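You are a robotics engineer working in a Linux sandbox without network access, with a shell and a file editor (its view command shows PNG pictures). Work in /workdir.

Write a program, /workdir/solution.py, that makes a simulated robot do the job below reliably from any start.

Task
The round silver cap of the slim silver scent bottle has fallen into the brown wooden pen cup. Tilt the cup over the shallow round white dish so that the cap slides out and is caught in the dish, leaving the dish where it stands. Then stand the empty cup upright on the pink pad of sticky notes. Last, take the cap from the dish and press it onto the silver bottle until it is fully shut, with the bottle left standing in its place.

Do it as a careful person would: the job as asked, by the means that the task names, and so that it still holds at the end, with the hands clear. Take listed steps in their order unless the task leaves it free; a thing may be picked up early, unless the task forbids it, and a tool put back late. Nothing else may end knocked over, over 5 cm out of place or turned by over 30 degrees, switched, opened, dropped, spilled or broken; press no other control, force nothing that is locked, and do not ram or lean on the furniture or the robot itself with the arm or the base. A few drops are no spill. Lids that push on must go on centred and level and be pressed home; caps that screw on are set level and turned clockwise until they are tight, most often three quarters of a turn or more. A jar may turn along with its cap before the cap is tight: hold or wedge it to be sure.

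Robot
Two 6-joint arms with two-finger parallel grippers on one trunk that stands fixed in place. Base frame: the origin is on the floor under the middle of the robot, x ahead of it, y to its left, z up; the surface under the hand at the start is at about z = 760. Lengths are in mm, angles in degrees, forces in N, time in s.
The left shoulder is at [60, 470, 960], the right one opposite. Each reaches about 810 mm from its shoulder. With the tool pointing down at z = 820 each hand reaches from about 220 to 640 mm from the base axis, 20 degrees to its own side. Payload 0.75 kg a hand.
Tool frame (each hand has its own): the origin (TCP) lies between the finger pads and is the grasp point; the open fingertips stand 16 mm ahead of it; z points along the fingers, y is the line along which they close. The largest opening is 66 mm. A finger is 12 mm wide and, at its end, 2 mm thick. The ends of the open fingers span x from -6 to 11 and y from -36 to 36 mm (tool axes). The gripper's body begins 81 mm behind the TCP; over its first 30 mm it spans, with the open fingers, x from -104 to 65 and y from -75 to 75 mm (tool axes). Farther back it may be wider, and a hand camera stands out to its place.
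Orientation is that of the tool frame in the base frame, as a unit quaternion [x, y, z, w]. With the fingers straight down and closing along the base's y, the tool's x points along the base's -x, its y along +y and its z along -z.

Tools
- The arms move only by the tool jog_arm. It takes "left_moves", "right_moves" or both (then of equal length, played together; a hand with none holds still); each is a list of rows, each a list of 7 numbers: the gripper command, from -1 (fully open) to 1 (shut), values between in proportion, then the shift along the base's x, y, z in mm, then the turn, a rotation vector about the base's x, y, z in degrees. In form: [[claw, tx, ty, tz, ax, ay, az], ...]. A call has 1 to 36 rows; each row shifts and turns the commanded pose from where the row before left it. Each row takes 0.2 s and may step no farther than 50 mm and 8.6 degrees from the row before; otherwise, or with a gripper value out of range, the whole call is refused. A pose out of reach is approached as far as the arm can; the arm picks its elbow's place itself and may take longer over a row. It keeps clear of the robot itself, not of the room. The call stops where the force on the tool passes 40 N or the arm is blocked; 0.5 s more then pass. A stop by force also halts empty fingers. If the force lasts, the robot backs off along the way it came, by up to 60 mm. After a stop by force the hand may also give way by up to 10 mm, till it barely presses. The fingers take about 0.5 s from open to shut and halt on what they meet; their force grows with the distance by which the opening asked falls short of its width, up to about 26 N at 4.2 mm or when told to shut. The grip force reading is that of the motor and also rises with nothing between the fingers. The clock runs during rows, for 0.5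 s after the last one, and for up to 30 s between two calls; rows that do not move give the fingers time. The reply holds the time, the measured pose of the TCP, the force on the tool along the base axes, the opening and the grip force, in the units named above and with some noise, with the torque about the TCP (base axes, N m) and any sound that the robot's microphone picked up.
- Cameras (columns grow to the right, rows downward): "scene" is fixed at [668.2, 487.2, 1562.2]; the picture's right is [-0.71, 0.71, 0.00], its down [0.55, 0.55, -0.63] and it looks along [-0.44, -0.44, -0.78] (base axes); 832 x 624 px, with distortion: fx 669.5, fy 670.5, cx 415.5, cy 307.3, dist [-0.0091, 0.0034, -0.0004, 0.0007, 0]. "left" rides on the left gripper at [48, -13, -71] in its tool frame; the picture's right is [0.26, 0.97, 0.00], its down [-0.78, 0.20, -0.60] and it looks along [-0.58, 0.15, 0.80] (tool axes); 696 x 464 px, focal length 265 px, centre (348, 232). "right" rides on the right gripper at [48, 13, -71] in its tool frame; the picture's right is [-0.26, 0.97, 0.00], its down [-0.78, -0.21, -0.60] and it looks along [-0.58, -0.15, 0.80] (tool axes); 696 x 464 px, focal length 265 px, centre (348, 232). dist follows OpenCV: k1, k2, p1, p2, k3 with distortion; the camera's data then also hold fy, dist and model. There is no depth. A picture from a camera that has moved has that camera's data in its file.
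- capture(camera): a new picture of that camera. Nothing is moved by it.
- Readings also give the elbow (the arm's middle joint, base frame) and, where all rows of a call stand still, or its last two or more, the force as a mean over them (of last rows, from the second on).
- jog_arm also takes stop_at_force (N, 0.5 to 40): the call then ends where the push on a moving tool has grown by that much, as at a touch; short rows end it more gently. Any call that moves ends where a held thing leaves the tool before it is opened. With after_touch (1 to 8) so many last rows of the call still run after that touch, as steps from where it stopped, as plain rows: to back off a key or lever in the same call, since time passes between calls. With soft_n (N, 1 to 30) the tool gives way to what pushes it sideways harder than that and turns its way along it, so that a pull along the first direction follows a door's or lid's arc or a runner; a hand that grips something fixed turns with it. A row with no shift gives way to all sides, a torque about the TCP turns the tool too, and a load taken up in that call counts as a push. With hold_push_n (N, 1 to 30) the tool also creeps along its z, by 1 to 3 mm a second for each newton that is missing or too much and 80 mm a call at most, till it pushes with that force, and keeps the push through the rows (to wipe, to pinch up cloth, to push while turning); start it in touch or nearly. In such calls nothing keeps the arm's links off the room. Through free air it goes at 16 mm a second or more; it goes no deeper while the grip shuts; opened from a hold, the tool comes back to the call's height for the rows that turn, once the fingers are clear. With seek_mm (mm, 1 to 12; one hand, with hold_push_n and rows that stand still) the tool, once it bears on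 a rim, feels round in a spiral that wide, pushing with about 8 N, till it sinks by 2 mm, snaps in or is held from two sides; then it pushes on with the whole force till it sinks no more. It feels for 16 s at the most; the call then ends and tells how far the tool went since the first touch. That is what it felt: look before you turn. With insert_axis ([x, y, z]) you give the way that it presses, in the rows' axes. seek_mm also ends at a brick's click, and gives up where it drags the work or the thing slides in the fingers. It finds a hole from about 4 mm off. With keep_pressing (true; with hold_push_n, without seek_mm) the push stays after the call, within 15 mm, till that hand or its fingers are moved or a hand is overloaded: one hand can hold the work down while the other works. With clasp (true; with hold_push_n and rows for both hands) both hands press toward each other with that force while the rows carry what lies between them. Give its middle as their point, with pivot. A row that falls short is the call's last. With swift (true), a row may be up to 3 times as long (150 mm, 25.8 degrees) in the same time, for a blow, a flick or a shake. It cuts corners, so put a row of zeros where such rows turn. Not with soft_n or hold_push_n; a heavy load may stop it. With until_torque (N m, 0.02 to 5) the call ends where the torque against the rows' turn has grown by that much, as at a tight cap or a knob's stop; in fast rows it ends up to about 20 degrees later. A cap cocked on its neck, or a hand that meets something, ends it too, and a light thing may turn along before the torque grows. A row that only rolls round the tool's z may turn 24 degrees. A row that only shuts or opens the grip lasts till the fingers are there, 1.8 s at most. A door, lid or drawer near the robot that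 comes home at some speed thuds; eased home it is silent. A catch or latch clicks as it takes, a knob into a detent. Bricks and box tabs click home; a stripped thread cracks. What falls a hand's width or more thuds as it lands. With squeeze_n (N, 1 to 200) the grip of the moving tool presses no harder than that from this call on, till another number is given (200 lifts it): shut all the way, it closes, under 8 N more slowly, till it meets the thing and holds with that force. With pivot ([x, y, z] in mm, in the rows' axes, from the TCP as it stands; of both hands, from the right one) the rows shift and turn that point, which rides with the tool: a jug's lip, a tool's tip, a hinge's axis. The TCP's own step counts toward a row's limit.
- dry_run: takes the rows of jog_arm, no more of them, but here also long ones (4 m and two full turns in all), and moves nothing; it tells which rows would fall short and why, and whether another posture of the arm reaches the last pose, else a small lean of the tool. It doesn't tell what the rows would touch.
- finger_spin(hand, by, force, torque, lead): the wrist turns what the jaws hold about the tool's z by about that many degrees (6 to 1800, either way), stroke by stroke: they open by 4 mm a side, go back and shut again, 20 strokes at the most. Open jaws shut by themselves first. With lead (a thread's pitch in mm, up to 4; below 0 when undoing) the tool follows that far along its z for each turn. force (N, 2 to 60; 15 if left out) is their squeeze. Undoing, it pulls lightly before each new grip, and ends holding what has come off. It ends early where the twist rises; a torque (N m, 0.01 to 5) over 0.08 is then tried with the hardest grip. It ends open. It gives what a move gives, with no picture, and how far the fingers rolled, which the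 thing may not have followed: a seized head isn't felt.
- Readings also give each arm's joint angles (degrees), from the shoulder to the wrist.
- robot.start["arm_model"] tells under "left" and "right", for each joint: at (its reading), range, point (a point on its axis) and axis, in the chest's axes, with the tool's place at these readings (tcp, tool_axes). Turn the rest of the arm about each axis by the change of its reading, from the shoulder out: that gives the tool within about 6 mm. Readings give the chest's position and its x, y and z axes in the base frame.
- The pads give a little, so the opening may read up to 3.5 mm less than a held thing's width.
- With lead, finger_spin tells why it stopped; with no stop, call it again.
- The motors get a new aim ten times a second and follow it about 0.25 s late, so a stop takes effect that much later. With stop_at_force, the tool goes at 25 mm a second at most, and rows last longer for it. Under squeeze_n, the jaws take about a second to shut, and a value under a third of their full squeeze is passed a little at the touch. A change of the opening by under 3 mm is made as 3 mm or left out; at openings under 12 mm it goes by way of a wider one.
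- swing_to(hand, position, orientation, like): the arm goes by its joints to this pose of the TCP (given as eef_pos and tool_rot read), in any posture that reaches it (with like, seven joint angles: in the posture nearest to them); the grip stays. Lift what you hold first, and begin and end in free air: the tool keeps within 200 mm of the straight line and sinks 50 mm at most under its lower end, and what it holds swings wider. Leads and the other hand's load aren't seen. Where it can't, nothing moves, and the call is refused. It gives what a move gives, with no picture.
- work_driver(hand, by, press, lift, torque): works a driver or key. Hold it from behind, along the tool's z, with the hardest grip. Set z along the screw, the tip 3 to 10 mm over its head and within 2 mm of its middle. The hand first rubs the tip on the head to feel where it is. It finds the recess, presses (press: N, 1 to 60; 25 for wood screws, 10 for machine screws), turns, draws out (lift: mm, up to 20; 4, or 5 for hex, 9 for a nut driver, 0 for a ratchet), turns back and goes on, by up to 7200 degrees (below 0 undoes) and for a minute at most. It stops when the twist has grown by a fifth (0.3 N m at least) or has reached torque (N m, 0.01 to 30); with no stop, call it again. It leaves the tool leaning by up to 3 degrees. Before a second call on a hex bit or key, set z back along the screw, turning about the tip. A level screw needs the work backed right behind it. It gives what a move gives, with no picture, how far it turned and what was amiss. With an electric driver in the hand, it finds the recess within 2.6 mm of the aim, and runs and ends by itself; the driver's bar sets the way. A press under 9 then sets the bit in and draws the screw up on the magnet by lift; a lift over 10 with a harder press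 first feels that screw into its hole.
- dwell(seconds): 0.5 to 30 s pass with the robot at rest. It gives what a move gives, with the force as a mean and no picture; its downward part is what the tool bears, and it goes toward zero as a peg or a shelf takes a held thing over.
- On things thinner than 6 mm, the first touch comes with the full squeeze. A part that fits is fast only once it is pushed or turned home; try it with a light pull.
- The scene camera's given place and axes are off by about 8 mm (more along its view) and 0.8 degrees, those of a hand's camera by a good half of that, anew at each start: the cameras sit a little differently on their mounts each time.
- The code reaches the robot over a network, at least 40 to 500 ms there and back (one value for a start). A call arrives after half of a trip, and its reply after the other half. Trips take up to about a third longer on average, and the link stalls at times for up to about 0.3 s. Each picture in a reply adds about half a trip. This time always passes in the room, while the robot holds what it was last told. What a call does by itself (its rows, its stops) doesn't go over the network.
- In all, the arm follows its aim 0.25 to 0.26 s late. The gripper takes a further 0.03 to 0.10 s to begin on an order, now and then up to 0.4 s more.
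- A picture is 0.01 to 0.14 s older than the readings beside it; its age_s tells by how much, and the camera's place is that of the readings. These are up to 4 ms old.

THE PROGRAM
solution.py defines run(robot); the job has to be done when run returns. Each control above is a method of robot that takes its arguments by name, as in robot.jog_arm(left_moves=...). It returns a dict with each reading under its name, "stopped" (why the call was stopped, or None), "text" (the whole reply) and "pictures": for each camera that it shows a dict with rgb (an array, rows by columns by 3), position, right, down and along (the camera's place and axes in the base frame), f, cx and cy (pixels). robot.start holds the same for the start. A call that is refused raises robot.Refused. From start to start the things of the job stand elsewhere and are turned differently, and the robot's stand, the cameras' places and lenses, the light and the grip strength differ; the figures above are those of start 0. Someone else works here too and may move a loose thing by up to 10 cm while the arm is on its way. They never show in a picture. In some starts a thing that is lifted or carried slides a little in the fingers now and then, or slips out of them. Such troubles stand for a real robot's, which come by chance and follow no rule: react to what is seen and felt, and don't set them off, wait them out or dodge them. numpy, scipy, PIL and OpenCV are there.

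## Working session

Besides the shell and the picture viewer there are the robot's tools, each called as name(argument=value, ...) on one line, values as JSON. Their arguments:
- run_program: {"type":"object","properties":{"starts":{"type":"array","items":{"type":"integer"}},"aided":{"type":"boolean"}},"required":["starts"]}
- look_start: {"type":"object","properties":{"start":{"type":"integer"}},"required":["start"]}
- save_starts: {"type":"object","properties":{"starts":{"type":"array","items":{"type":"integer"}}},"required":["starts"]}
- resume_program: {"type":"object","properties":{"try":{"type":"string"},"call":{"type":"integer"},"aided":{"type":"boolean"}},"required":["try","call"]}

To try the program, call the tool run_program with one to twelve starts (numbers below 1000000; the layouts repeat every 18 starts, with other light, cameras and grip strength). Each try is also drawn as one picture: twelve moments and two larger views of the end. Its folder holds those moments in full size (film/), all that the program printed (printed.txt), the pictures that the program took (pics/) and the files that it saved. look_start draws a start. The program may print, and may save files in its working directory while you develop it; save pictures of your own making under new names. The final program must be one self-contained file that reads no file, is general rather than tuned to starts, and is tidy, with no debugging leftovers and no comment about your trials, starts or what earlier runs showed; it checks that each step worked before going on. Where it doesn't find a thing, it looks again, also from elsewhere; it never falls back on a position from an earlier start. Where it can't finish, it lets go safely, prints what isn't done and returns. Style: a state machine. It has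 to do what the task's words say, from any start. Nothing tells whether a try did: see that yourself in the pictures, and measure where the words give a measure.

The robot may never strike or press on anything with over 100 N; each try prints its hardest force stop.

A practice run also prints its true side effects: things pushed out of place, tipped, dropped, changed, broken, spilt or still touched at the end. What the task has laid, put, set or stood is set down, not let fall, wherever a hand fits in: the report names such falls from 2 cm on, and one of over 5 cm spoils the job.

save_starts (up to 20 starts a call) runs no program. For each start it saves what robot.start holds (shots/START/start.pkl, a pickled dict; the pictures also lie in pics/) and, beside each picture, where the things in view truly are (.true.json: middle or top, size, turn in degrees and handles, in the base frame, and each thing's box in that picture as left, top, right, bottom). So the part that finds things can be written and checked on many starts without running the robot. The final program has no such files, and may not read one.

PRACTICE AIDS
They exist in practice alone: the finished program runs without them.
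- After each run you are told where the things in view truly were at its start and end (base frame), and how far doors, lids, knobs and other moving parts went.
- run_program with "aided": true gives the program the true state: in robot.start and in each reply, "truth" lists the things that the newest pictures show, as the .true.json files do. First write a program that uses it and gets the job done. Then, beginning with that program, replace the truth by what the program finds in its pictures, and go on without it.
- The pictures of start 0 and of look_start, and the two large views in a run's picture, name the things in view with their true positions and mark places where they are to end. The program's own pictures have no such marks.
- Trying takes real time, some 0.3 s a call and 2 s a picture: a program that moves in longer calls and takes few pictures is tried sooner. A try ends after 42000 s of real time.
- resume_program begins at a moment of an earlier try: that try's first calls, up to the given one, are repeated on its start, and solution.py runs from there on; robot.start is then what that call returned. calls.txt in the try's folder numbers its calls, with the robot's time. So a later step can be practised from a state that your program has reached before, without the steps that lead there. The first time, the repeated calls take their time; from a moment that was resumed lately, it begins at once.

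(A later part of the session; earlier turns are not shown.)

```bash
cd /workdir && cat src/f_plans.py
```

```text
# ---------------------------------------------------------------- plans

POURING_TILTS = (50, 70, 90, 100, 110, 120, 130, 138, 146, 153)


class Move:
    """A straight approach that an arm can make: its first posture, its poses and its merit."""

    def __init__(self, arm, path, spare):
        self.arm, self.path, self.spare = arm, path, spare
        self.start, self.end = arm.forward(path[0]), arm.forward(path[-1])
        leeway = min(arm.leeway(posture) for posture in path)
        wrist = min(abs(posture[4]) for posture in path)
        twist = abs(path[-1][3]) + abs(path[-1][5])
        self.merit = min(spare, 8) + 0.3 * min(leeway, 30) + 0.5 * min(wrist, 25) - 0.01 * twist


def feasible(arm, room, frames, opening, load=None, touching=(), least=0.0):
    """The better way for an arm to run through the poses with room to spare, or None."""
    if not arm.postures(frames[-1], 8):
        return None
    moves = []
    for start in arm.postures(frames[0], 6):
        path = arm.trace(frames[1:], start, 6)
        if path is not None and min(abs(posture[4]) for posture in [start, *path]) > arm.STRAIGHT_WRIST + 2:
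            spare = moves[0].spare if moves else room.clearance(arm, [start, *path], opening, load, touching)
            if spare < least:
                return None
            moves.append(Move(arm, [start, *path], spare))
    return best_of(moves)


def best_of(plans):
    return max((plan for plan in plans if plan), key=lambda plan: plan.merit, default=None)


def flat(frame):
    """The level direction in which a pose's z points."""
    return unit(frame[:3, 2] * [1, 1, 0])


def cup_approach(grasp):
    return [shifted(grasp, UP * rise - flat(grasp) * back) for back, rise in ((75, 14), (50, 6), (25, 2), (0, 0))]


def cup_grasps(arm, room, cup):
    """Grasps from the side, low down where the cup is slim, with the fingers on two of its corners."""
    radial = arm.radial(cup[:3, 3])
    for side, skew, (pitch, height) in itertools.product(range(6), (0, -5, 5), ((36, 30), (33, 34), (40, 32))):
        heading = heading_of(cup[:3, 0]) + 60 * side + skew
        if abs(wrap(heading - radial)) > 85:
            continue
        axes = aim(heading, pitch)
        grasp = pose(cup[:3, 3] + UP * height - axes @ [3, 0, 4], axes)
        frames = cup_approach(grasp)
        move = feasible(arm, room, frames, 66, touching=[CUP])
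        if move and arm.trace([shifted(grasp, UP * 20)], move.path[-1], 6):
            move.merit -= 0.5 * abs(skew) + 0.2 * abs(pitch - 35)
            yield move


def set_down(load, pad, heading):
    """The tool's pose, of the given heading, at which the held cup stands in the middle of the pad."""
    axes = align(load.frame[:3, 2], pad[:3, 2])
    axes = turn(pad[:3, 2] * wrap(heading - heading_of(axes[:, 2]))) @ axes
    return pose(carry(pad, UP * PAD.height) - axes @ load.frame[:3, 3], axes)


def cup_stand(arm, room, load, pad):
    """How to set the held cup down on the pad and draw the hand away."""
    moves = []
    for heading in arm.radial(pad[:3, 3]) + np.arange(-75, 76, 15):
        down = set_down(load, pad, heading)
        move = feasible(arm, room, [shifted(down, UP * rise) for rise in (30, 15, 0)], 54, load, touching=[PAD])
        away = move and arm.trace(cup_approach(down)[::-1], move.path[-1], 6)
        if away and room.clearance(arm, away) > 0 and min(abs(posture[4]) for posture in away) > arm.STRAIGHT_WRIST:
            moves.append(move)
    return best_of(moves)


def tipped(load, heading, pitch, side, tilt):
    """The tool's axes at which the held cup leans by tilt, rolled over to the given side."""
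    axis = load.frame[:3, 2]
    lowest = min(pitch, 178 - tilt - math.degrees(math.asin(-axis[2])))
    down = math.radians(lowest)
    cosine = (math.cos(math.radians(tilt)) + axis[2] * math.sin(down)) / (math.hypot(*axis[:2]) * math.cos(down))
    return aim(heading, lowest, side * math.degrees(math.acos(np.clip(cosine, -1, 1))) - heading_of(-axis))


def cup_pour(arm, room, load, dish):
    """A roll of the cup through POURING_TILTS, with its lip low over the dish and aimed at its middle."""
    mouth = carry(load.frame, UP * CUP.height)
    moves = []
    radial = arm.radial(dish[:3, 3])
    for heading, pitch, side in itertools.product(radial + np.arange(-60, 61, 15), (0, 11, 22), (1, -1)):
        frames, heights = [], []
        for tilt in POURING_TILTS:
            axes = tipped(load, heading, pitch, side, tilt)
            axis = axes @ load.frame[:3, 2]
            lip = axes @ mouth + unit(axis * axis[2] - UP) * 25
            height = np.interp(tilt, [50, 90, 110], [150, 65, 42])
            frame = pose(dish[:3, 3] - unit(axis * [1, 1, 0]) * 28 + UP * height - lip, axes)
            points = carry(frame, np.vstack([arm.body, load.points]))
            for _ in range(3):
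                rise = max(0.0, 12 - room.distances(points, [BOTTLE]).min())
                frame, points, height = shifted(frame, UP * rise), points + UP * rise, height + rise
            frames.append(frame)
            heights.append(height)
        move = feasible(arm, room, frames, 54, load, least=-1.0)
        if move:
            move.merit -= 0.3 * heights[-5] + heights[-2]
            move.heights, move.info = heights, (heading - radial, pitch, side)
            moves.append(move)
    return best_of(moves)


def overlook(arm, room, place, preferred):
    """A pose from which the hand's camera looks down on a place, past the fingers."""
    moves = []
    for swing, pitch in itertools.product((0, -25, 25), (85, 72, 58, 45)):
        axes = aim(arm.radial(place) + swing, pitch)
        move = feasible(arm, room, [pose(place + UP * 20 - axes @ [-32, 0, 70], axes)], 66, least=5)
        if move:
            move.merit += 0.15 * pitch + 6 * (arm is preferred)
            moves.append(move)
    return best_of(moves)


def cap_hold(heading, pitch, roll, depth=8.0):
    """The tool's pose in the frame of the cap that it holds."""
    axes = aim(heading, pitch, roll)
    return pose(UP * 24 - axes @ [3, 0, depth], axes)


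def cap_approach(grasp):
    return [shifted(grasp, -grasp[:3, 2] * back) for back in (60, 35, 18, 8, 0)]


def cap_grasps(arm, room, cap, pitch, roll):
    """Grasps from which the upright cap would be held at this pitch and roll of the tool."""
    for heading in range(0, 360, 10):
        if (cap @ cap_hold(heading, pitch, roll))[2, 2] > -0.55:
            continue
        for opening, depth, cost in ((42, 8, 0), (35, 8, 2), (35, 11, 5)):
            grasp = cap @ cap_hold(heading, pitch, roll, depth)
            move = feasible(arm, room, cap_approach(grasp), opening, least=-0.5)
            if move:
                move.opening = opening
                move.merit -= cost + 12 * abs(grasp[2, 1])
                yield move
                break


def on_bottle(load, bottle, heading, height):
    """The tool's pose, of the given heading, at which the held cap is in line with the bottle."""
    axes = align(load.frame[:3, 2], bottle[:3, 2])
    axes = turn(bottle[:3, 2] * wrap(heading - heading_of(axes[:, 1]) + 90)) @ axes
    return pose(carry(bottle, UP * height) - axes @ load.frame[:3, 3], axes)


def cap_descent(arm, load, bottle, heading):
    """Poses from beside the bottle, where the camera sees it past the cap, to just over its nozzle."""
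    over = on_bottle(load, bottle, heading, BOTTLE.height + 12)
    beside = pose(carry(bottle, UP * 95) - over[:3, :3] @ [15, 30 * arm.sign, 85], over[:3, :3])
    nearer = shifted(over, (beside - over)[:3, 3] * [0.45, 0.45, 0])
    return [beside, nearer, over]


def cap_fitting(arm, room, load, bottle):
    """How to bring the held cap down on the bottle and draw the hand away."""
    moves = []
    for heading in arm.radial(bottle[:3, 3]) + np.arange(0, 360, 12):
        frames = cap_descent(arm, load, bottle, heading) + [on_bottle(load, bottle, heading, SEAT - 8)]
        move = feasible(arm, room, frames, 40, touching=[BOTTLE], least=3)
        away = move and arm.trace(cap_approach(move.end)[::-1], move.path[-1], 4)
        if away and room.clearance(arm, away, touching=[BOTTLE]) > 0:
            move.heading = heading
            moves.append(move)
    return best_of(moves)


def cap_plan(arm, room, cap, bottle):
    """The best grasp of the cap from which it can be pressed onto the bottle."""
    plans = []
    for (pitch, roll), cost in CAP_HOLDS.items():
        grasp = best_of(cap_grasps(arm, room, cap, pitch, roll))
        fitting = grasp and cap_fitting(arm, room, Load(CAP, inverse(grasp.end) @ cap), bottle)
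        if fitting:
            grasp.merit += fitting.merit - cost
            grasp.info, grasp.fitting = (pitch, roll), fitting
            plans.append(grasp)
    return best_of(plans)


SEAT = 102.0
CAP_HOLDS = {(-8, 0): 8, (0, 0): 4, (12, 0): 2, (25, 0): 0, (40, 0): 0, (55, 0): 3, (0, 180): 8, (12, 180): 8}
```

```bash
cd /workdir && cat src/g_find.py src/h_table.py
```

```text
# ---------------------------------------------------------------- finding things

class Sighting:
    """A pose fitted to a picture, how well it fits, and how much of the outline was in sight."""

    def __init__(self, view, shape, frame):
        self.frame = frame
        self.fit, self.share = view.agreement(shape, frame)
        self.merit = self.fit * math.sqrt(self.share)


def standing(frame):
    """The same place and turn, upright on the table."""
    axes = align(frame[:3, 2], UP) @ frame[:3, :3]
    return pose((*frame[:2, 3], TABLE), axes)


def colour_fits(view, shape, frame):
    """Whether the thing has its own colour, judged against the table round about."""
    inner = view.region(carry(frame, shape.middle + (shape.hull - shape.middle) * 0.75)) * view.free
    if not inner.any():
        return False
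    red, green, blue = (np.median(view.image[inner > 0], 0) + 2) / view.white
    if shape is CUP:
        return red > 1.3 * green and green < 0.55
    if shape is PAD:
        return red > 1.14 * green and blue > 1.05 * green and green > 0.2
    return 0.88 < red / green < 1.2 and 0.88 < blue / green < 1.05 and green > (0.55 if shape is DISH else 0.3)


def turns_of(shape, step=15):
    return [about_z(angle) for angle in range(0, 360 // shape.sides, step)] if isinstance(shape, Prism) else [np.eye(3)]


def search(view, shape, near=None, within=140.0, foot=TABLE, turns=None):
    """Sightings of a thing anywhere on the near part of the table, or round a place; best first."""
    spacing = 56 if view.fixed else 36
    rows, columns = view.free.shape
    seeds = []
    for pixel in itertools.product(range(spacing // 2, columns, spacing), range(spacing // 2, rows, spacing)):
        place = view.at_height(np.array(pixel), foot + shape.middle[2])
        margin = spacing * size(place - view.eye) / view.focal[0]
        if on_work_area(place, margin) and (near is None or size(place[:2] - near[:2]) < within + margin):
            seeds += [pose(place - axes @ shape.middle, axes) for axes in turns or turns_of(shape)]
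    found = []
    for seed in sweep(view, shape, seeds, spacing // 2 + 3, 200, 1.0):
        middle = carry(seed, shape.middle)
        seed = shifted(seed, view.at_height(view.pixels(middle), foot + shape.middle[2]) - middle)
        known = any(size(seed[:2, 3] - sighting.frame[:2, 3]) < 12 for sighting in found)
        if not known and on_work_area(seed[:3, 3]) and colour_fits(view, shape, seed):
            prior = Prior(seed, [12, 12, 3], 0.7) if view.fixed else Prior(seed, [15, 15, 8], 2.5)
            found.append(Sighting(view, shape, refine([view], shape, seed, prior, (4, 3, 2, 1.5))))
            if len(found) == 12:
                break
    return sorted(found, key=lambda sighting: -sighting.merit)


def on_work_area(place, margin=0.0):
    return 215 - margin < place[0] < 740 + margin and -400 - margin < place[1] < 700 + margin


def track(view, shape, guess, place, tilt, keep=4):
    """The best sighting near a guess that may be off by about place mm and tilt degrees."""
    middle = carry(guess, shape.middle)
    distance = size(middle - view.eye)
    reach = int(np.clip(2 * place * view.focal[0] / distance, 6, 90))
    depths = np.linspace(-1.5 * place, 1.5 * place, 1 + 2 * int(1.5 * place / (0.03 * distance) + 0.5))
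    seeds = [shifted(guess, unit(middle - view.eye) * (depth - depths.mean())) for depth in depths]
    if tilt > 4:
        leans = [view.camera[:3, :3] @ lean for lean in 1.2 * tilt * np.vstack([np.eye(3), -np.eye(3)])]
        seeds += [turned(seed, turn(lean), middle) for seed in seeds for lean in leans]
    prior = Prior(guess, place, tilt)
    sightings = [Sighting(view, shape, refine([view], shape, seed, prior))
                 for seed in [guess, *sweep(view, shape, seeds, reach, keep)]]
    return max(sightings, key=lambda sighting: sighting.merit - 0.01 * size(prior.misfit(shape, sighting.frame)) ** 2)


def resting(frame, dish):
    """The cap raised or lowered until it touches the dish, or the table that the dish stands on."""
    points = carry(inverse(dish) @ frame, CAP.hull)
    radii = np.hypot(points[:, 0], points[:, 1])
    return shifted(frame, UP * (np.where(radii < DISH.radius, DISH.surface(radii), 0) - points[:, 2]).max())


def reversed_cap(frame):
    return turned(frame, turn(frame[:3, 0] * 180), carry(frame, CAP.middle))


def glitter_spot(view, dish, near, within):
    """The place round near where most of a cap-sized patch glitters, and that share of the patch."""
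    level = dish[2, 3] + 21
    steps = np.arange(-within, within + 1, 2.0)
    places = np.array([(near[0] + x, near[1] + y, level) for x in steps for y in steps if math.hypot(x, y) <= within])
    places = places[view.depths(places) > 40]
    places = places[view.shows(view.pixels(places))]
    if not len(places):
        return near, 0.0
    scale = view.focal[0] / view.depths(places).mean()
    columns, rows = view.pixels(places).round().astype(int).T
    core, wide = (cv2.GaussianBlur(view.glitter * view.free, (0, 0), width * scale)[rows, columns] for width in (5, 10))
    best = np.argmax(core + wide)
    return places[best], float(core[best])


def cap_cover(view, frame):
    """The glitter that the cap's silhouette takes in, less the smooth ground; near 1 at best."""
    rings = carry(frame, CAP.hull).reshape(len(CAP.profile), -1, 3)
    inside = np.max([view.region(np.vstack(pair)) for pair in zip(rings, rings[1:])], 0) * view.free > 0
    return float((2 * view.glitter[inside] - 1).sum() * (view.depths(rings[3]).mean() / view.focal[0]) ** 2 / 760)


def search_cap(view, dish, spot):
    """Sightings of the cap at a spot, however it lies; best first."""
    lies = [aim(0, -90), aim(0, 90)] + [aim(heading, pitch) for pitch in (0, 25, -25) for heading in range(0, 360, 15)]
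    reach = int(9 * view.focal[0] / view.depths(spot))

    def lowered(frame):
        middle = carry(frame, CAP.middle)
        return shifted(frame, view.at_height(view.pixels(middle), carry(resting(frame, dish), CAP.middle)[2]) - middle)

    seeds = sweep(view, CAP, [lowered(pose(spot - axes @ CAP.middle, axes)) for axes in lies], reach, 150, 1.2)
    seeds = sorted(seeds, key=lambda seed: -view.agreement(CAP, seed)[0] - COVER * cap_cover(view, seed))[:12]
    found = []
    for seed in [*seeds, *map(reversed_cap, seeds[:6])]:
        seed = lowered(seed)
        sighting = Sighting(view, CAP, refine([view], CAP, seed, Prior(seed, [6, 6, 3], 12)))
        sighting.cover = cap_cover(view, sighting.frame)
        sighting.merit += COVER * sighting.cover
        found.append(sighting)
    return sorted(found, key=lambda sighting: -sighting.merit)


COVER = 1.0
# ---------------------------------------------------------------- what stands where

GOOD_FIT = {CUP: 0.6, DISH: 0.62, PAD: 0.5, BOTTLE: 0.5, CAP: 0.5}
NAMES = {CUP: "cup", DISH: "dish", PAD: "pad", BOTTLE: "bottle", CAP: "cap"}


class Layout:
    """The places of the things. The scene camera sees them all with much the same error,
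    which is learnt whenever a hand camera measures one of them from close by."""

    def __init__(self, rig):
        self.rig = rig
        self.places = {}
        self.error = np.zeros(3)

    def __getitem__(self, shape):
        return self.places[shape]

    def room(self, without=()):
        return Room({shape: frame for shape, frame in self.places.items() if shape not in without})

    def measured(self, shape, frame):
        """Takes in a close measurement of a thing that has not moved."""
        shift = (frame[:3, 3] - self.places[shape][:3, 3]) * [1, 1, 0]
        self.error += shift
        self.places = {each: shifted(place, shift) for each, place in self.places.items()}

    def scene(self, held=None):
        """A picture of the scene camera with the arms, and the hull of what they hold, masked out."""
        view = View(self.rig.picture("scene"))
        view.camera = shifted(view.camera, self.error)
        for arm in self.rig.arms:
            for part in arm.parts():
                view.hide(part, 8)
        if held is not None:
            view.hide(held, 8)
        return view

    def find(self, view, shape, near=None):
        """Looks for a thing and notes its place. Gives whether it was found beyond doubt."""
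        foot = TABLE
        sightings = search(view, shape, near, foot=foot)
        if not sightings or sightings[0].merit < GOOD_FIT[shape]:
            return False
        self.places[shape] = standing(sightings[0].frame)
        return True

    def recheck(self, view, shapes):
        """Follows things that were moved. Gives those that were, or that are gone."""
        moved = []
        for shape in shapes:
            before = self.places[shape]
            if view.agreement(shape, before)[1] < 0.5:
                continue
            seen = track(view, shape, before, 5, 0.7, keep=2)
            if seen.fit > GOOD_FIT[shape] - 0.1 and size(seen.frame[:2, 3] - before[:2, 3]) < 14:
                continue
            if self.find(view, shape, before[:3, 3]) and size(self.places[shape][:2, 3] - before[:2, 3]) > 10:
                moved.append(shape)
        return moved
```

```bash
cd /workdir && cat src/j_job.py dev/lib.py dev/spy.py dev/mont.py
```

```text
# ---------------------------------------------------------------- the job

PARKED = np.array([0.0, -35.0, 120.0, 0.0, 80.0, 0.0])


class Job:
    """The state machine. Each state is a method that checks its own result and gives the next state."""

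    def __init__(self, robot):
        self.rig = Rig(robot)
        self.layout = Layout(self.rig)
        self.arm = self.rig.arms[0]

    def note(self, *what):
        pass

    # -- helpers

    def room(self):
        return self.layout.room([self.arm.load.shape] if self.arm.load else [])

    def travel(self, goal, steepest=180.0):
        arm = self.arm
        path = route(arm, self.room(), arm.joints, goal, max(arm.opening, 20), arm.load, steepest)
        if path is None:
            raise Setback(f"the {arm.name} arm has no free way")
        arm.run(path)

    def anything_moved(self):
        load = self.arm.load
        view = self.layout.scene(carry(self.arm.tool, load.points) if load else None)
        moved = self.layout.recheck(view, [shape for shape in self.layout.places if not load or shape is not load.shape])
        self.note("moved", [NAMES[shape] for shape in moved])
        return bool(moved)

    def check_load(self, view=None):
        """Measures anew how the held thing sits in the fingers."""
        arm, shape = self.arm, self.arm.load.shape
        seen = track(view or arm.look(), shape, arm.tool @ arm.load.frame, 4, 5)
        self.note("load", round(seen.fit, 2), round(seen.share, 2), difference(arm.load.frame, inverse(arm.tool) @ seen.frame), arm.opening)
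        if seen.fit < GOOD_FIT[shape]:
            raise Setback(f"the {NAMES[shape]} is not seen in the hand")
        arm.load = Load(shape, inverse(arm.tool) @ seen.frame)

    # -- states

    def survey(self):
        for self.arm in self.rig.arms:
            self.arm.calibrate(self.rig.picture(self.arm.name))
            self.arm.run(blend(self.arm.joints, PARKED, 4))
        view = self.layout.scene()
        for shape in (CUP, DISH, PAD, BOTTLE):
            if not self.layout.find(view, shape):
                self.not_found(shape)
        return self.reach_cup

    def reach_cup(self):
        layout, plans = self.layout, []
        rest = layout.room([CUP])
        for arm in self.rig.arms:
            grasp = best_of(cup_grasps(arm, layout.room(), layout[CUP]))
            if grasp:
                load = Load(CUP, inverse(grasp.end) @ layout[CUP])
                later = cup_pour(arm, rest, load, layout[DISH]), cup_stand(arm, rest, load, layout[PAD])
                if all(later):
                    grasp.merit += sum(move.merit for move in later)
                    plans.append(grasp)
        self.plan = best_of(plans)
        if not self.plan:
            raise Setback("no arm can take the cup, tilt it and set it down")
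        if self.plan.arm is not self.arm:
            self.travel(PARKED)
        self.arm = self.plan.arm
        self.travel(self.plan.path[0])
        return self.reach_cup if self.anything_moved() else self.take_cup

    def take_cup(self):
        arm, planned = self.arm, self.layout[CUP]
        held, cup = inverse(self.plan.end) @ planned, planned
        for step, doubt in ((1, 12), (2, 4), (3, 3), (3, 2)):
            seen = track(arm.look(), CUP, cup, doubt, 2.5)
            self.note("cup", round(seen.fit, 2), round(seen.share, 2), seen.frame[:3, 3])
            if seen.fit < GOOD_FIT[CUP]:
                raise Setback("the cup is not where it was")
            cup = seen.frame
            grasp = pose(cup[:3, 3], align(UP, cup[:3, 2]) @ planned[:3, :3]) @ inverse(held)
            arm.move(cup_approach(grasp)[step], 8, within=2)
        self.layout.measured(CUP, cup)
        arm.grip(0)
        if arm.opening < 45:
            raise Setback("the fingers missed the cup")
        arm.load = Load(CUP, held)
        arm.move(shifted(arm.tool, UP * 20), 8)
        self.check_load()
        return self.reach_dish

    def reach_dish(self):
        self.plan = cup_pour(self.arm, self.room(), self.arm.load, self.layout[DISH])
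        if not self.plan:
            raise Setback("the cup cannot be tilted over the dish")
        self.note("pour", self.plan.info, np.round(self.plan.heights))
        self.travel(self.plan.path[0], 70)
        return self.reach_dish if self.anything_moved() else self.pour

    def pour(self):
        arm, path = self.arm, self.plan.path
        for tilt, posture in zip(POURING_TILTS[1:], path[1:]):
            arm.run(blend(arm.joints, posture, 2 if tilt <= 90 else 0.35))
            if tilt == 90:
                arm.settle(arm.forward(posture), 3)
            self.watch(tilt)
        back = [raised(arm, posture, 25) for posture in path[::-1]]
        arm.run([step for a, b in zip([arm.joints, *back], back) for step in blend(a, b)])
        self.check_load()
        return self.reach_pad

    def reach_pad(self):
        self.plan = cup_stand(self.arm, self.room(), self.arm.load, self.layout[PAD])
        if not self.plan:
            raise Setback("the cup cannot be set on the pad")
        self.travel(self.plan.path[0])
        return self.reach_pad if self.anything_moved() else self.stand_cup

    def stand_cup(self):
        arm, pad = self.arm, self.layout[PAD]
        heading = heading_of(self.plan.end[:3, 2])
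        for rise, doubt in ((20, 10), (8, 5), (3, 3), (-2, 3)):
            view = arm.look()
            self.check_load(view)
            view.hide(carry(arm.tool, arm.load.points), 4)
            seen = track(view, PAD, pad, doubt, 2)
            self.note("pad", round(seen.fit, 2), round(seen.share, 2), seen.frame[:3, 3])
            if seen.fit > GOOD_FIT[PAD] and seen.share > 0.15:
                pad = seen.frame
            arm.move(shifted(set_down(arm.load, pad, heading), UP * rise), 5, within=2 if rise > 0 else None)
        self.watch("down")
        cup = arm.tool @ arm.load.frame
        arm.load = None
        arm.grip(66)
        arm.move(cup_approach(arm.tool)[0], 8)
        seen = track(arm.look(), CUP, cup, 4, 3)
        self.note("stood", round(seen.fit, 2), carry(inverse(pad), seen.frame[:3, 3]), angle_between(seen.frame[:3, 2], pad[:3, 2]))
        self.layout.places[CUP] = shifted(standing(seen.frame), UP * PAD.height)
        return self.find_cap

    def use(self, arm):
        if arm is not self.arm:
            self.travel(PARKED)
            self.arm = arm

    def find_cap(self):
        layout = self.layout
        look = best_of(overlook(arm, layout.room(), layout[DISH][:3, 3], self.arm) for arm in self.rig.arms)
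        if not look:
            raise Setback("no hand can look into the dish")
        self.use(look.arm)
        self.travel(look.path[0])
        view = self.arm.look()
        seen = track(view, DISH, layout[DISH], 10, 2)
        if seen.fit < GOOD_FIT[DISH]:
            raise Setback("the dish is not where it was")
        dish = pose(seen.frame[:3, 3], align(UP, seen.frame[:3, 2]))
        spot, glitter = glitter_spot(view, dish, dish[:3, 3], 42)
        if glitter < 0.65:
            raise Setback("the cap is not in the dish")
        cap = search_cap(view, dish, spot)[0]
        layout.measured(DISH, dish)
        level = pose(layout[DISH][:3, 3])
        self.cap = resting(level @ inverse(dish) @ cap.frame, level)
        self.note("cap", round(cap.fit, 2), round(cap.cover, 2), carry(self.cap, CAP.middle), self.cap[:3, 2],
                  self.cap[2, 3] - (level @ inverse(dish) @ cap.frame)[2, 3])
        return self.reach_cap

    def reach_cap(self):
        room = self.layout.room()
        self.plan = best_of(cap_plan(arm, room, self.cap, self.layout[BOTTLE]) for arm in self.rig.arms)
        if not self.plan:
            raise Setback("no plan")
        self.note("plan", self.plan.arm.name, self.plan.info, self.plan.opening, self.plan.path[-1], self.plan.fitting.path[-1])
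        self.use(self.plan.arm)
        self.travel(self.plan.path[0])
        self.arm.grip(self.plan.opening)
        return self.take_cap

    def take_cap(self):
        arm, cap = self.arm, self.cap
        held = inverse(self.plan.end) @ cap
        for step, doubt in ((1, 10), (2, 3), (3, 2), (4, 2)):
            seen = track(arm.look(), CAP, cap, doubt, 3)
            self.note("cap", round(seen.fit, 2), round(seen.share, 2), carry(seen.frame, CAP.middle), seen.frame[:3, 2])
            if seen.fit < GOOD_FIT[CAP] - 0.1:
                raise Setback("the cap is not where it was")
            cap = pose(seen.frame[:3, 3], align(cap[:3, 2], seen.frame[:3, 2]) @ cap[:3, :3])
            arm.move(cap_approach(cap @ inverse(held))[step], 6, within=1.5 if step > 1 else 3)
        self.watch("at")
        arm.grip(0)
        self.note("grip", arm.opening, arm.reading("grip_force"))
        if not 18 < arm.opening < 30:
            raise Setback("the fingers missed the cap")
        arm.load = Load(CAP, held)
        arm.move(shifted(arm.tool, UP * 35), 8)
        self.check_load()
        return self.reach_bottle

    def reach_bottle(self):
        self.plan = cap_fitting(self.arm, self.room(), self.arm.load, self.layout[BOTTLE])
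        if not self.plan:
            raise Setback("the cap cannot be brought onto the bottle")
        self.travel(self.plan.path[0])
        return self.fit_cap


import sys,glob,pickle,json,types,time,os
import numpy as np, cv2
np.set_printoptions(suppress=True,linewidth=200,precision=2)
def source(): return ''.join(open(f).read() for f in sorted(glob.glob('/workdir/src/[a-z]_*.py')))
S=types.ModuleType('S'); exec(compile(source(),'src','exec'),S.__dict__)
globals().update({k:v for k,v in S.__dict__.items() if not k.startswith('__')})
def rundir(run):
    r,_,s=str(run).partition('_'); return glob.glob(f'/workdir/runs/{int(r):03d}_'+(f'start{s}' if s else '*'))[0]
from spy import Spy,read_log
def load(run):
    d=rundir(run)
    return read_log(d+'/log.pks') if os.path.exists(d+'/log.pks') else pickle.load(open(d+'/log.pkl','rb'))
def shot(s):
    d=pickle.load(open(f'/workdir/shots/{s}/start.pkl','rb'))
    return d,{t['name']:t for c in('left','right','scene') for t in json.load(open(f'/workdir/shots/{s}/pics/000_{c}.true.json'))['things']}
S_NAMES=S.NAMES if hasattr(S,'NAMES') else None
NAMES=dict(cup='wooden pen cup',dish='trinket dish',pad='sticky notes',bottle='silver scent bottle',cap='silver bottle cap')
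def tpose(t): return pose([*t['centre'][:2],t['foot_top_z'][0]],about_z(t['yaw']))
def draw(view,items,at=None,z=3,w=400,h=400,text='',gamma=1):
    im=np.clip(255*(view.image[:,:,::-1]/255)**gamma,0,255).astype(np.uint8); im[view.free==0]//=2
    c=view.pixels(np.array(at,float)) if at is not None else np.array(im.shape[1::-1])/2
    o=np.array([w/2,h/2])-c*z; im=cv2.warpAffine(im,np.c_[np.eye(2)*z,o],(w,h),flags=cv2.INTER_CUBIC)
    for k,(sh,f) in enumerate(items):
        _,u,_=view.outline(sh,f)
        for a in u[view.shows(u)]: cv2.circle(im,tuple(((a*z+o)*16).astype(int)),14,[(0,255,0),(0,0,255),(255,128,0),(0,255,255)][k%4],-1,cv2.LINE_AA,4)
    cv2.putText(im,text,(4,16),0,.5,(0,255,255),1,cv2.LINE_AA); return im
def sheet(ims,cols,path='/workdir/tmp/m.png'):
    ims=list(ims)
    while len(ims)%cols: ims.append(np.zeros_like(ims[0]))
    cv2.imwrite(path,np.vstack([np.hstack(ims[i:i+cols]) for i in range(0,len(ims),cols)]))
def tool_of(read,h): return pose(read[h+'_eef_pos'],Rotation.from_quat(read[h+'_tool_rot']).as_matrix())
def mount_of(start,h):
    v=View(start['pictures'][h]); T=tool_of(start,h); F=Fingers(start[h+'_gripper_width'])
    pr=Prior(T,5,.5); best=None
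    for c in sweep(v,F,[shifted(T,d*unit(T[:3,3]-v.eye)) for d in(-10,-6,-3,0,3,6,10)],35,3):
        c=refine([v],F,c,pr); a=v.agreement(F,c)[0]
        if best is None or a>best[0]: best=(a,c)
    return T,best[1],best[0]
def hand_view(l,corr):
    h=l['cam']; T=tool_of(l['read'],h); v=View(l['pic']); v.camera=T@corr@inverse(T)@v.camera
    for w in Fingers(l['read'][h+'_gripper_width']).wedges: v.hide(carry(T,w))
    return v
"""Wraps the robot so that every call and picture is logged (development only)."""
import pickle,numpy as np,cv2,os
class Spy:
    def __init__(s,robot):
        s._r=robot; s.start=robot.start; s.Refused=robot.Refused; s.truth={}; s.tag=''; s.last=robot.start; s.n=0; s.calls=0; s.f=open('log.pks','wb'); s.note(robot.start)
        if 'left_eef_pos' in s.start:
            for c,p in s.start.get('pictures',{}).items(): s.dump(c,p,s.start)
    def note(s,r):
        for t in r.get('truth') or []: s.truth[t['name']]=t
    def dump(s,c,p,r):
        q=dict(p); q['rgb']=cv2.imencode('.png',np.asarray(p['rgb']),[cv2.IMWRITE_PNG_COMPRESSION,1])[1]
        pickle.dump(dict(tag=s.tag,cam=c,pic=q,truth=r.get('truth'),call=s.calls,read={k:v for k,v in s.last.items() if k not in('pictures','truth','text')}),s.f); s.f.flush(); s.n+=1
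    def __getattr__(s,name):
        def f(**kw):
            r=getattr(s._r,name)(**kw); s.note(r); s.calls+=1
            if name=='capture': s.dump(kw['camera'],r['pictures'][kw['camera']],r)
            elif 'left_eef_pos' in r:
                s.last=r
                snd=[l for l in r['text'].split('\n') if any(w in l.lower() for w in('sound','heard','click','thud','microph'))]
                if snd or r['stopped']: print('   [call',s.calls,r['stopped'],snd,']')
            return r
        return f
def read_log(path):
    out=[]
    with open(path,'rb') as f:
        while True:
            try: l=pickle.load(f)
            except Exception: break
            l['pic']['rgb']=cv2.imdecode(l['pic']['rgb'],1); out.append(l)
    return out
from lib import *
def grid(ims,cols,w=660):
    out=[]
    for im in ims:
        s=min(w/im.shape[1],w*2/3/im.shape[0]); t=cv2.resize(im,None,fx=s,fy=s,interpolation=cv2.INTER_AREA if s<1 else cv2.INTER_CUBIC)
        c=np.zeros((int(w*2/3)+1,w+1,3),np.uint8); c[:t.shape[0],:t.shape[1]]=t; out.append(c)
    while len(out)%cols: out.append(np.zeros_like(out[0]))
    return np.vstack([np.hstack(out[i:i+cols]) for i in range(0,len(out),cols)])
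if __name__=='__main__':
    # usage: mont.py cols RUN[_start]:python-filter ...   (filter on i, tag, cam, n)
    cols=int(sys.argv[1]); ims=[]
    for a in sys.argv[2:]:
        r,e=a.split(':',1); L=load(r)
        for i,l in enumerate(L):
            if eval(e,dict(i=i,tag=l['tag'],cam=l['cam'],n=len(L))):
                im=np.ascontiguousarray(l['pic']['rgb'][:,:,::-1]); cv2.putText(im,f"{r} {i} {l['tag']}",(5,22),0,0.8,(0,255,0),2); ims.append(im)
    cv2.imwrite('/workdir/tmp/m.png',grid(ims,cols,min(696,1800//cols)))
```

```bash
cd /workdir && cat dev/e10.py dev/e11.py dev/e12.py dev/t15.py dev/t16.py dev/ba.py dev/t9.py dev/t14.py dev/t10.py dev/t7.py; ls runs; ls shots; cat shots/0/pics/000_scene.true.json | head -80
```

```text
import sys; sys.path.insert(0,'/workdir/dev')
from lib import *
from e8 import tell,NAMES_
import traceback
class Dev(S.Job):
    def note(s,*w): print(s.rig.robot.calls,*w,'|',tell(s.rig.robot,*{'cup':['cup'],'load':['cup'],'pad':['pad','cup'],'stood':['cup','pad'],'moved':['cup','dish','pad','bottle']}.get(w[0],[])))
    def not_found(s,sh):
        print('NOT FOUND',S.NAMES[sh]); s.layout.places[sh]=tpose(s.rig.robot.truth[NAMES_[S.NAMES[sh]]])
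    def watch(s,t):
        r=s.rig.robot; r.tag=f'tau{t}'; a=s.arm
        if t=='down' or t in(90,120,138,146,153):
            s.rig.picture('scene'); c=a.tool@a.load.frame
            print(r.calls,t,'pred',carry(c,CUP.middle),round(angle_between(c[:3,2],UP)),tell(r,'cup','cap'),r.truth[NAMES_['cup']]['foot_top_z'],a.opening)
    def find_cap(s):
        r=s.rig.robot; D=s.layout[DISH][:3,3]; room=s.room()
        s.travel(S.PARKED); r.tag='clear'; s.rig.picture('scene'); print('clear call',r.calls,tell(r,'cap','dish'))
        s.arm=arm=min(s.rig.arms,key=lambda a:size(a.shoulder-D))
        for dh,pt,dist in((0,75,110),(0,75,50),(50,75,50),(-50,75,50)):
            ax=aim(arm.radial(D)+dh,pt); F=pose(D+UP*20-ax[:,2]*dist+ax[:,0]*(dist*.6-10),ax); q=arm.posture(F,arm.joints)
            if q is None or room.clearance(arm,[q])<0: print('skip',dh,pt); continue
            s.travel(q); r.tag=f'cap {dh} {pt} {dist}'; arm.look()
        s.travel(S.PARKED)
        c,d=r.truth[NAMES_['cap']],r.truth[NAMES_['dish']]
        print('cap',np.array(c['centre'])-[*d['centre'][:2],760],c['tilt'],c['yaw'],file=s.out)
def drive(job,state):
    while state:
        job.rig.robot.tag=state.__name__; print('--',state.__name__,job.rig.robot.calls); state=state()
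def run(robot):
    so=sys.stdout; sys.stdout=open('dbg.txt','w',buffering=1)
    try:
        job=Dev(Spy(robot)); job.out=so; drive(job,job.survey)
    except Exception: traceback.print_exc(file=sys.stdout); print(traceback.format_exc()[-200:],file=so)
    finally: sys.stdout=so
import sys; sys.path.insert(0,'/workdir/dev')
from lib import *
from e8 import tell,NAMES_
from e10 import drive
import traceback
class Dev(S.Job):
    def note(s,*w): print(s.rig.robot.calls,*w,'|',tell(s.rig.robot,*{'cup':['cup'],'cap':['cap'],'load':['cap'],'bottle':['cap','bottle']}.get(w[0],[])))
    def watch(s,t): s.rig.robot.tag=str(t); s.arm.look(); s.note('cap',t)
    def resumed(s):
        s.rig.call('dwell',seconds=.5); r=s.rig.robot
        for a in s.rig.arms: print('mount',a.calibrate(s.rig.picture(a.name)),a.mount[:3,3])
        v=s.layout.scene()
        for sh in(DISH,BOTTLE):
            if not s.layout.find(v,sh): print('NOT FOUND'); s.layout.places[sh]=tpose(r.truth[NAMES_[S.NAMES[sh]]])
        for sh in(CUP,PAD): s.layout.places[sh]=tpose(r.truth[NAMES_[S.NAMES[sh]]])
        return s.find_cap
    def measure(s,doubt):
        a=s.arm; v=a.look(); c=track(v,CAP,a.tool@a.load.frame,2,3); a.load=Load(CAP,inverse(a.tool)@c.frame)
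        v.hide(carry(c.frame,CAP.hull),2); b=track(v,BOTTLE,s.bottle,doubt,2); s.bottle=b.frame if b.fit>.4 else s.bottle
        rel=carry(inverse(b.frame),c.frame[:3,3]); hd=about_z(heading_of(b.frame[:3,0]))
        T=s.rig.robot.truth; tr=np.array(T[NAMES_['cap']]['centre'])-T[NAMES_['bottle']]['centre']+[0,0,59-19]
        mid=hd@carry(inverse(b.frame),carry(c.frame,UP*19))-UP*19
        s.note('bottle',round(c.fit,2),round(b.fit,2),round(b.share,2),'base',hd@rel,'mid',mid,'true',tr,'lean',round(angle_between(c.frame[:3,2],b.frame[:3,2]),1),'F',a.reading('force'))
    def fit_cap(s):
        a=s.arm; s.bottle=s.layout[BOTTLE]; print('heading',s.plan.heading,a.joints)
        s.measure(15); a.move(cap_descent(a,a.load,s.bottle,s.plan.heading)[1],8,within=2)
        s.measure(3); a.move(cap_descent(a,a.load,s.bottle,s.plan.heading)[2],8,within=1.5)
        for h in(124,123,123,119,116,113,110,107,104,101,98):
            s.measure(2)
            a.move(on_bottle(a.load,s.bottle,s.plan.heading,h),5,within=.8 if h>120 else None)
        s.measure(2); s.rig.picture('scene')
def run(robot):
    so=sys.stdout; sys.stdout=open('dbg.txt','w',buffering=1)
    try:
        job=Dev(Spy(robot)); job.out=so; drive(job,job.resumed)
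    except Exception: traceback.print_exc(file=sys.stdout); print(traceback.format_exc()[-200:],file=so)
    finally: sys.stdout=so
import sys; sys.path.insert(0,'/workdir/dev')
from lib import *
from e8 import tell,NAMES_
def run(robot):
    r=Spy(robot); s=S.Job(r); s.not_found=lambda sh:0; s.survey()
    for sh in(CUP,PAD,DISH,BOTTLE): s.layout.places[sh]=tpose(r.truth[NAMES_[S.NAMES[sh]]])
    B=s.layout[BOTTLE][:3,3]; room=s.room(); s.arm=arm=min(s.rig.arms,key=lambda a:size(a.shoulder-B))
    for dh,pt,z,x,d in((0,55,80,-60,90),(0,55,80,-35,40),(0,55,100,-10,12),(40,55,80,-35,40),(-40,55,80,-35,40),(-30,35,85,-50,80),(-30,35,85,-25,30),(-30,35,110,0,8),(30,10,95,-10,70),(30,10,105,0,25),(30,10,112,18,7)):
        ax=aim(arm.radial(B)+dh,pt); F=pose(B+UP*z-ax@[x,0,d+14],ax); q=arm.posture(F,arm.joints,4)
        if q is None or room.clearance(arm,[q])<3: continue
        try: s.travel(q)
        except Setback as e: print(e); continue
        r.tag=f'b {dh} {pt} {d}'; arm.look()
from lib import *
from t10 import mounts
ims=[];out=[]
for r in('17_4','17_7','17_17'):
    L=load(r); M=mounts(L); T={}
    for l in L: T.update({t['name']:t for t in l['truth'] or []})
    B=tpose(T[NAMES['bottle']])
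    for l in L:
        if l['tag'].startswith('b '):
            v=hand_view(l,M[l['cam']]); s=track(v,BOTTLE,B,8,1.5); ray=unit(carry(B,UP*90)-v.eye); e=carry(s.frame,UP*100)-carry(B,UP*100)
            print(r,l['tag'],round(s.fit,2),round(s.share,2),e,'depth',round(e@ray,1),round(size(carry(B,UP*90)-v.eye)))
            out.append((r,l,M[l['cam']],B,s.frame))
            if r!='17_17': ims.append(draw(v,[(BOTTLE,s.frame)],carry(s.frame,UP*75),z=1.7*size(carry(B,UP*90)-v.eye)/140,w=255,h=480,text=l['tag']))
pickle.dump(out,open('/workdir/tmp/bottlecases.pkl','wb'))
sheet(ims,7)
from lib import *
from ba import bundle
cases=pickle.load(open('/workdir/tmp/bottlecases.pkl','rb')); V=[]; meta=[]
for r,l,M,B,f in cases:
    v=hand_view(l,M)
    if ' 10 ' in l['tag'] and r!='17_17' or v.agreement(BOTTLE,f)[0]<.42: continue
    meta.append((r,l,v.camera.copy(),B)); v.camera=inverse(f)@v.camera; V.append(v)
b=Lathe([(13.7,0),(13.7,8),(12.8,22),(12.8,38),(14.9,58),(17.3,74.2),(15.5,91.2),(6.4,101.7),(6.4,113.4),(4.5,113.5),(4.5,118)],1.0,creases=[0,5,6,7,8,10])
items=[[b,np.eye(4),(.01,.01)]]
print(len(V),bundle(V,items,[0],[3,3,3,2,2,2,2,1.5,1.5,1.5,1.5],camprior=(20,3),fixz=[(0,10),(0,1),(0,2),(0,3),(0,4)]))
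print(b.profile.round(2).tolist())
for (r,l,cam,B),v in zip(meta,V):
    f=cam@inverse(v.camera); ray=unit(carry(B,UP*90)-cam[:3,3]); e=carry(f,UP*100)-carry(B,UP*100)
    print(r,l['tag'],round(size(v.eye-UP*90)),e,round(e@ray,1),turn_vector(align(UP,f[:3,2])),round(v.agreement(b,np.eye(4))[0],2))
near=sorted(V,key=lambda v:size(v.eye-UP*90))[:10]
sheet([draw(v,[(b,np.eye(4))] if k%2==0 else [],UP*97,size(v.eye-UP*90)/30,360,440) for v in near for k in(0,)][:10],5)
from lib import *
def slopes(view,points,pixels,normals):
    return np.stack([((view.pixels(points+s)-pixels)*normals).sum(1)*10 for s in np.eye(3)/10],1)
def bundle(views,items,free,reaches,camprior=(10,2),profprior=2.,fixz=()):
    """items: list of [shape,frame,(place sigma, tilt sigma)]; free: indices of items whose profile is fitted"""
    cam0=[v.camera.copy() for v in views]; fr0=[it[1].copy() for it in items]; pr0={k:items[k][0].profile.copy() for k in free}
    nv=6*len(views); ni=6*len(items); off={}; n=nv+ni
    for k in free: off[k]=n; n+=2*len(items[k][0].profile)
    for reach in reaches:
        A=[];b=[];W=[]
        for i,v in enumerate(views):
            for k,(sh,f,_) in enumerate(items):
                P,u,nn=v.outline(sh,f); s=v.shows(u)
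                if s.sum()<8: continue
                P,u,nn=P[s],u[s],nn[s]; g,w=v.nearest_edges(u,nn,reach); sl=slopes(v,P,u,nn)
                J=np.zeros((len(P),n)); J[:,6*i:6*i+6]=-np.c_[sl,np.radians(np.cross(P-v.eye,sl))]
                J[:,nv+6*k:nv+6*k+6]=np.c_[sl,np.radians(np.cross(P-carry(f,sh.middle),sl))]
                if k in free:
                    Lc=carry(inverse(f),P); rad=Lc*[1,1,0]; rad/=np.linalg.norm(rad,axis=1)[:,None]; rad=rad@f[:3,:3].T
                    for j in range(len(sh.profile)):
                        h=np.interp(Lc[:,2],sh.profile[:,1],np.eye(len(sh.profile))[j])
                        J[:,off[k]+2*j]=h*(rad*sl).sum(1); J[:,off[k]+2*j+1]=h*(sl@f[:3,2])
                A.append(J);b.append(g);W.append(w)
        A=np.vstack(A);b=np.concatenate(b);W=np.concatenate(W)
        sig=np.zeros(n);cur=np.zeros(n)
        for i,v in enumerate(views): sig[6*i:6*i+6]=np.repeat(camprior,3); cur[6*i:6*i+6]=np.concatenate(difference(cam0[i],v.camera))
        for k,(sh,f,p) in enumerate(items):
            sig[nv+6*k:nv+6*k+6]=np.r_[np.broadcast_to(p[0],3),np.broadcast_to(p[1],3)]; cur[nv+6*k:nv+6*k+6]=np.r_[carry(f,sh.middle)-carry(fr0[k],sh.middle),difference(fr0[k],f)[1]]
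        for k in free:
            m=len(pr0[k]); s_=np.full((m,2),profprior); s_[0,1]=.001
            for kk,j in fixz:
                if kk==k: s_[j,1]=.001
            sig[off[k]:off[k]+2*m]=s_.ravel(); cur[off[k]:off[k]+2*m]=(items[k][0].profile-pr0[k]).ravel()
        st=np.zeros(n)
        for sc in(1,.5,.3,.25):
            t=W/(1+((b-A@st)/(sc*reach))**2)/(.5*reach)**2
            st=np.linalg.solve(A.T@(A*t[:,None])+np.diag(1/sig**2),A.T@(t*b)-cur/sig**2)
        for i,v in enumerate(views): v.camera=shifted(turned(v.camera,turn(st[6*i+3:6*i+6]),v.eye.copy()),st[6*i:6*i+3])
        for k,it in enumerate(items):
            s=st[nv+6*k:nv+6*k+6]; it[1]=shifted(turned(it[1],turn(s[3:]),carry(it[1],it[0].middle)),s[:3])
        for k in free:
            p=items[k][0].profile; p+=st[off[k]:off[k]+p.size].reshape(-1,2); p[:,1]=np.maximum.accumulate(p[:,1]-np.arange(len(p))*.05)+np.arange(len(p))*.05
    return np.median(abs(b))
if __name__=='__main__':
    st,tr=shot(0); T,T2,a=mount_of(st,'left'); corr=inverse(T2)@T
    L=load(7); c=np.array([388,53,787.])
    cap=Lathe([(8.7,0),(11.3,6),(11.3,7.5),(8,14.5),(12.5,23),(12,30.5),(7,35.5),(1,38)],1.0,creases=[0,1,2,3,4,5,7])
    f0=pose(c-19*aim(18,24)[:,2],aim(18,24)); dish=tpose(tr[NAMES['dish']]); V=[]
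    for l in L[2:10]:
        v=hand_view(l,corr); f=sweep(v,CAP,[f0],30,1)[0]; f=refine([v],CAP,f,Prior(f,6,2))
        v.camera=shifted(v.camera,c-carry(f,CAP.middle)); V.append(v)
    items=[[cap,f0,(.5,10)],[DISH,dish,(.5,.05)]]
    print(bundle(V,items,[],[6,5,4,4]))
    print(bundle(V,items,[0],[4,4,3,3,3,2,2,2,2,2],fixz=[(0,7)]))
    print(cap.profile.round(1).tolist()); f=items[0][1]; print(carry(f,cap.middle),heading_of(f[:3,2]),angle_between(f[:3,2],UP),items[1][1][:3,3])
    sheet([draw(v,[(cap,f),(DISH,items[1][1])],carry(f,cap.middle),4.5,495,495) for v in V],4)
from lib import *
SH=dict(cup=CUP,dish=DISH,pad=PAD,bottle=BOTTLE)
for s in range(20):
    st,tr=shot(s); t=time.time(); out=''
    for cam in sys.argv[1:]:
      v=View(st['pictures'][cam])
      if cam!='scene':
        for w in Fingers(66).wedges: v.hide(carry(tool_of(st,cam),w))
      for k,sh in SH.items():
        res=search(v,sh); T=tpose(tr[NAMES[k]]); good=[r for r in res if size(r.frame[:2,3]-T[:2,3])<35]; bad=[r for r in res if size(r.frame[:2,3]-T[:2,3])>=35]
        out+=f' | {k} '+(f'{good[0].merit:.2f}' if good else '----')+'/'+(f'{bad[0].merit:.2f}' if bad else '----')
        if good and k in('cup','pad'): out+=f' {wrap(heading_of(good[0].frame[:3,0])-tr[NAMES[k]]["yaw"],360/sh.sides):3.0f}'
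    print(f'{s:2d}',out,round(time.time()-t,1))
from lib import *
arms=[Chain('left'),Chain('right')]
for a in arms: a.STRAIGHT_WRIST=8
SH=dict(cup=CUP,dish=DISH,pad=PAD,bottle=BOTTLE)
def world(s):
    st,tr=shot(s); W={SH[k]:tpose(tr[NAMES[k]]) for k in SH}; W[CUP]=shifted(W[PAD],UP*10); return W
if __name__=='__main__':
  rng=np.random.default_rng(0)
  for s in map(int,sys.argv[1:]):
    W=world(s); room=Room(W); D=W[DISH]; out=[]; t=time.time()
    for h,p in [(h,0) for h in range(0,360,30)]+[(0,-90)]:
        ax=aim(h,p); cap=resting(pose(D[:3,3]+[*rng.uniform(-12,12,2),0]-ax@CAP.middle,ax),D)
        ps=[cap_plan(a,room,cap,W[BOTTLE]) for a in arms]
        out.append(' '.join(f"{a.name[0]}{p.info[0]}{'o' if p.info[1] else 'u'}:{p.merit:.0f}" for a,p in zip(arms,ps) if p) or '--')
    print(s,' | '.join(out),round((time.time()-t)/13,1))
from lib import *
def mounts(L):
    out={}
    for l in L:
        if l['cam']!='scene' and l['cam'] not in out:
            T,F,_=mount_of(dict(l['read'],pictures={l['cam']:l['pic']}),l['cam']); out[l['cam']]=inverse(F)@T
    return out
def elev(f): return round(heading_of(f[:3,2])),round(angle_between(f[:3,2],UP))
if __name__=='__main__':
  ims=[]
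  for r in sys.argv[1:]:
    L=load(r); M=mounts(L); T={}; row=[]
    for l in L:
        T.update({t['name']:t for t in l['truth'] or []})
    for l in L:
        if l['tag']=='clear' or l['tag'].startswith('cap'):
            v=View(l['pic']) if l['cam']=='scene' else hand_view(l,M[l['cam']])
            t0=time.time(); d=track(v,DISH,tpose(T[NAMES['dish']]),10,2); D=d.frame
            s=search_cap(v,D,D[:3,3],45); c=T[NAMES['cap']]
            rel=carry(s.frame,CAP.middle)-D[:3,3]
            print(r,l['tag'],'dish',round(d.fit,2),'cap',round(s.fit,2),round(s.share,2),rel-(np.array(c['centre'])-tpose(T[NAMES['dish']])[:3,3]),elev(s.frame),c['tilt'],round(time.time()-t0,1))
            if len(row)<4: row.append(draw(v,[(CAP,s.frame),(DISH,D)],carry(s.frame,CAP.middle),z=5 if v.fixed else 2,w=380,h=300,text=f"{r} {l['tag']}"))
    ims+=row+[np.zeros_like(row[0])]*(4-len(row))
  sheet(ims,4)
from lib import *
arms=[Chain('left'),Chain('right')]
for a in arms: a.STRAIGHT_WRIST=8
SH=dict(cup=CUP,dish=DISH,pad=PAD,bottle=BOTTLE)
for s in range(18):
    st,tr=shot(s); W={SH[k]:tpose(tr[NAMES[k]]) for k in SH}; room=Room(W); rest=Room({k:v for k,v in W.items() if k is not CUP})
    for arm in arms:
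        t=time.time(); g=best_of(cup_grasps(arm,room,W[CUP]))
        if not g: continue
        load=Load(CUP,inverse(g.end)@W[CUP]); t1=time.time()
        p=cup_pour(arm,rest,load,W[DISH]); t2=time.time(); d=cup_stand(arm,rest,load,W[PAD])
        print(s,arm.name,'grasp',round(g.merit,1),round(g.spare,1),g.path[-1].round(),'pour',p and (round(p.merit),np.round(p.info),np.round(p.heights[4:]),round(p.spare,1),p.path[-1].round()),'stand',d and round(d.merit,1),np.round([t1-t,t2-t1,time.time()-t2],2))
002_start0
003_start0
004_start0
005_start3
006_start0
007_start0
008_start0
009_start0
010_start0
010_start5
010_start9
011_start5
012_start0
012_start3
013_start3
014_start0
014_start1
014_start11
014_start2
014_start4
014_start6
015_start6
016_start6
017_start17
017_start4
017_start7
0
1
10
11
12
13
14
15
16
17
18
19
2
3
4
5
6
7
8
9
{"time_s": 0.0, "things": [{"name": "wooden pen cup", "centre": [451.0, 201.0, 812.0], "size": [77.0, 67.0, 105.0], "yaw": -167.0, "tilt": 0, "foot_top_z": [760.0, 865.0], "box": [344, 423, 402, 508]}, {"name": "trinket dish", "centre": [405.0, 81.0, 772.0], "size": [110.0, 110.0, 24.0], "yaw": 174.0, "tilt": 0, "foot_top_z": [760.0, 784.0], "box": [301, 365, 381, 434]}, {"name": "sticky notes", "centre": [421.0, 358.0, 765.0], "size": [76.0, 76.0, 10.0], "yaw": 78.0, "tilt": 0, "foot_top_z": [760.0, 770.0], "box": [441, 513, 531, 605]}, {"name": "silver scent bottle", "centre": [357.0, -24.0, 819.0], "size": [35.0, 35.0, 118.0], "yaw": -131.0, "tilt": 0, "foot_top_z": [760.0, 878.0], "box": [302, 287, 331, 351]}, {"name": "silver bottle cap", "centre": [451.0, 201.0, 787.0], "size": [25.0, 25.0, 38.0], "yaw": -167.0, "tilt": 0, "foot_top_z": [768.0, 806.0], "box": [367, 464, 382, 471]}, {"name": "mug", "centre": [595.0, -280.0, 807.0], "size":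 [116.0, 78.0, 95.0], "yaw": -80.0, "tilt": 0, "foot_top_z": [760.0, 855.0], "handles": [[604.0, -333.0, 815.0]], "box": [43, 279, 123, 361]}, {"name": "mug", "centre": [665.0, -180.0, 807.0], "size": [116.0, 78.0, 95.0], "yaw": -125.0, "tilt": 0, "foot_top_z": [760.0, 855.0], "handles": [[634.0, -224.0, 815.0]], "box": [14, 344, 104, 440]}, {"name": "creased handkerchief", "centre": [668.0, 147.0, 777.0], "corners": [[793.0, 20.0, 777.0], [791.0, 279.0, 781.0], [526.0, 285.0, 778.0], [528.0, 26.0, 780.0]], "top_z": 781.0, "own_corners": [[526.0, 285.0, 778.0], [528.0, 26.0, 780.0], [793.0, 20.0, 777.0], [791.0, 279.0, 781.0]], "lies_open": 1.0, "box": [52, 430, 378, 627]}, {"name": "teaspoon", "centre": [490.0, -320.0, 767.0], "size": [140.0, 29.0, 14.0], "yaw": -78.0, "tilt": 0, "foot_top_z": [760.0, 774.0], "handles": [[486.0, -301.0, 767.0]], "box": [105, 261, 170, 303]}, {"name": "table ironing board", "centre": [665.0, 150.0, 768.0], "size": [480.0, 300.0, 16.0], "yaw": -90.0, "tilt": 0, "foot_top_z": [760.0, 776.0], "box": [-1, 377, 443, 627]}]}
```

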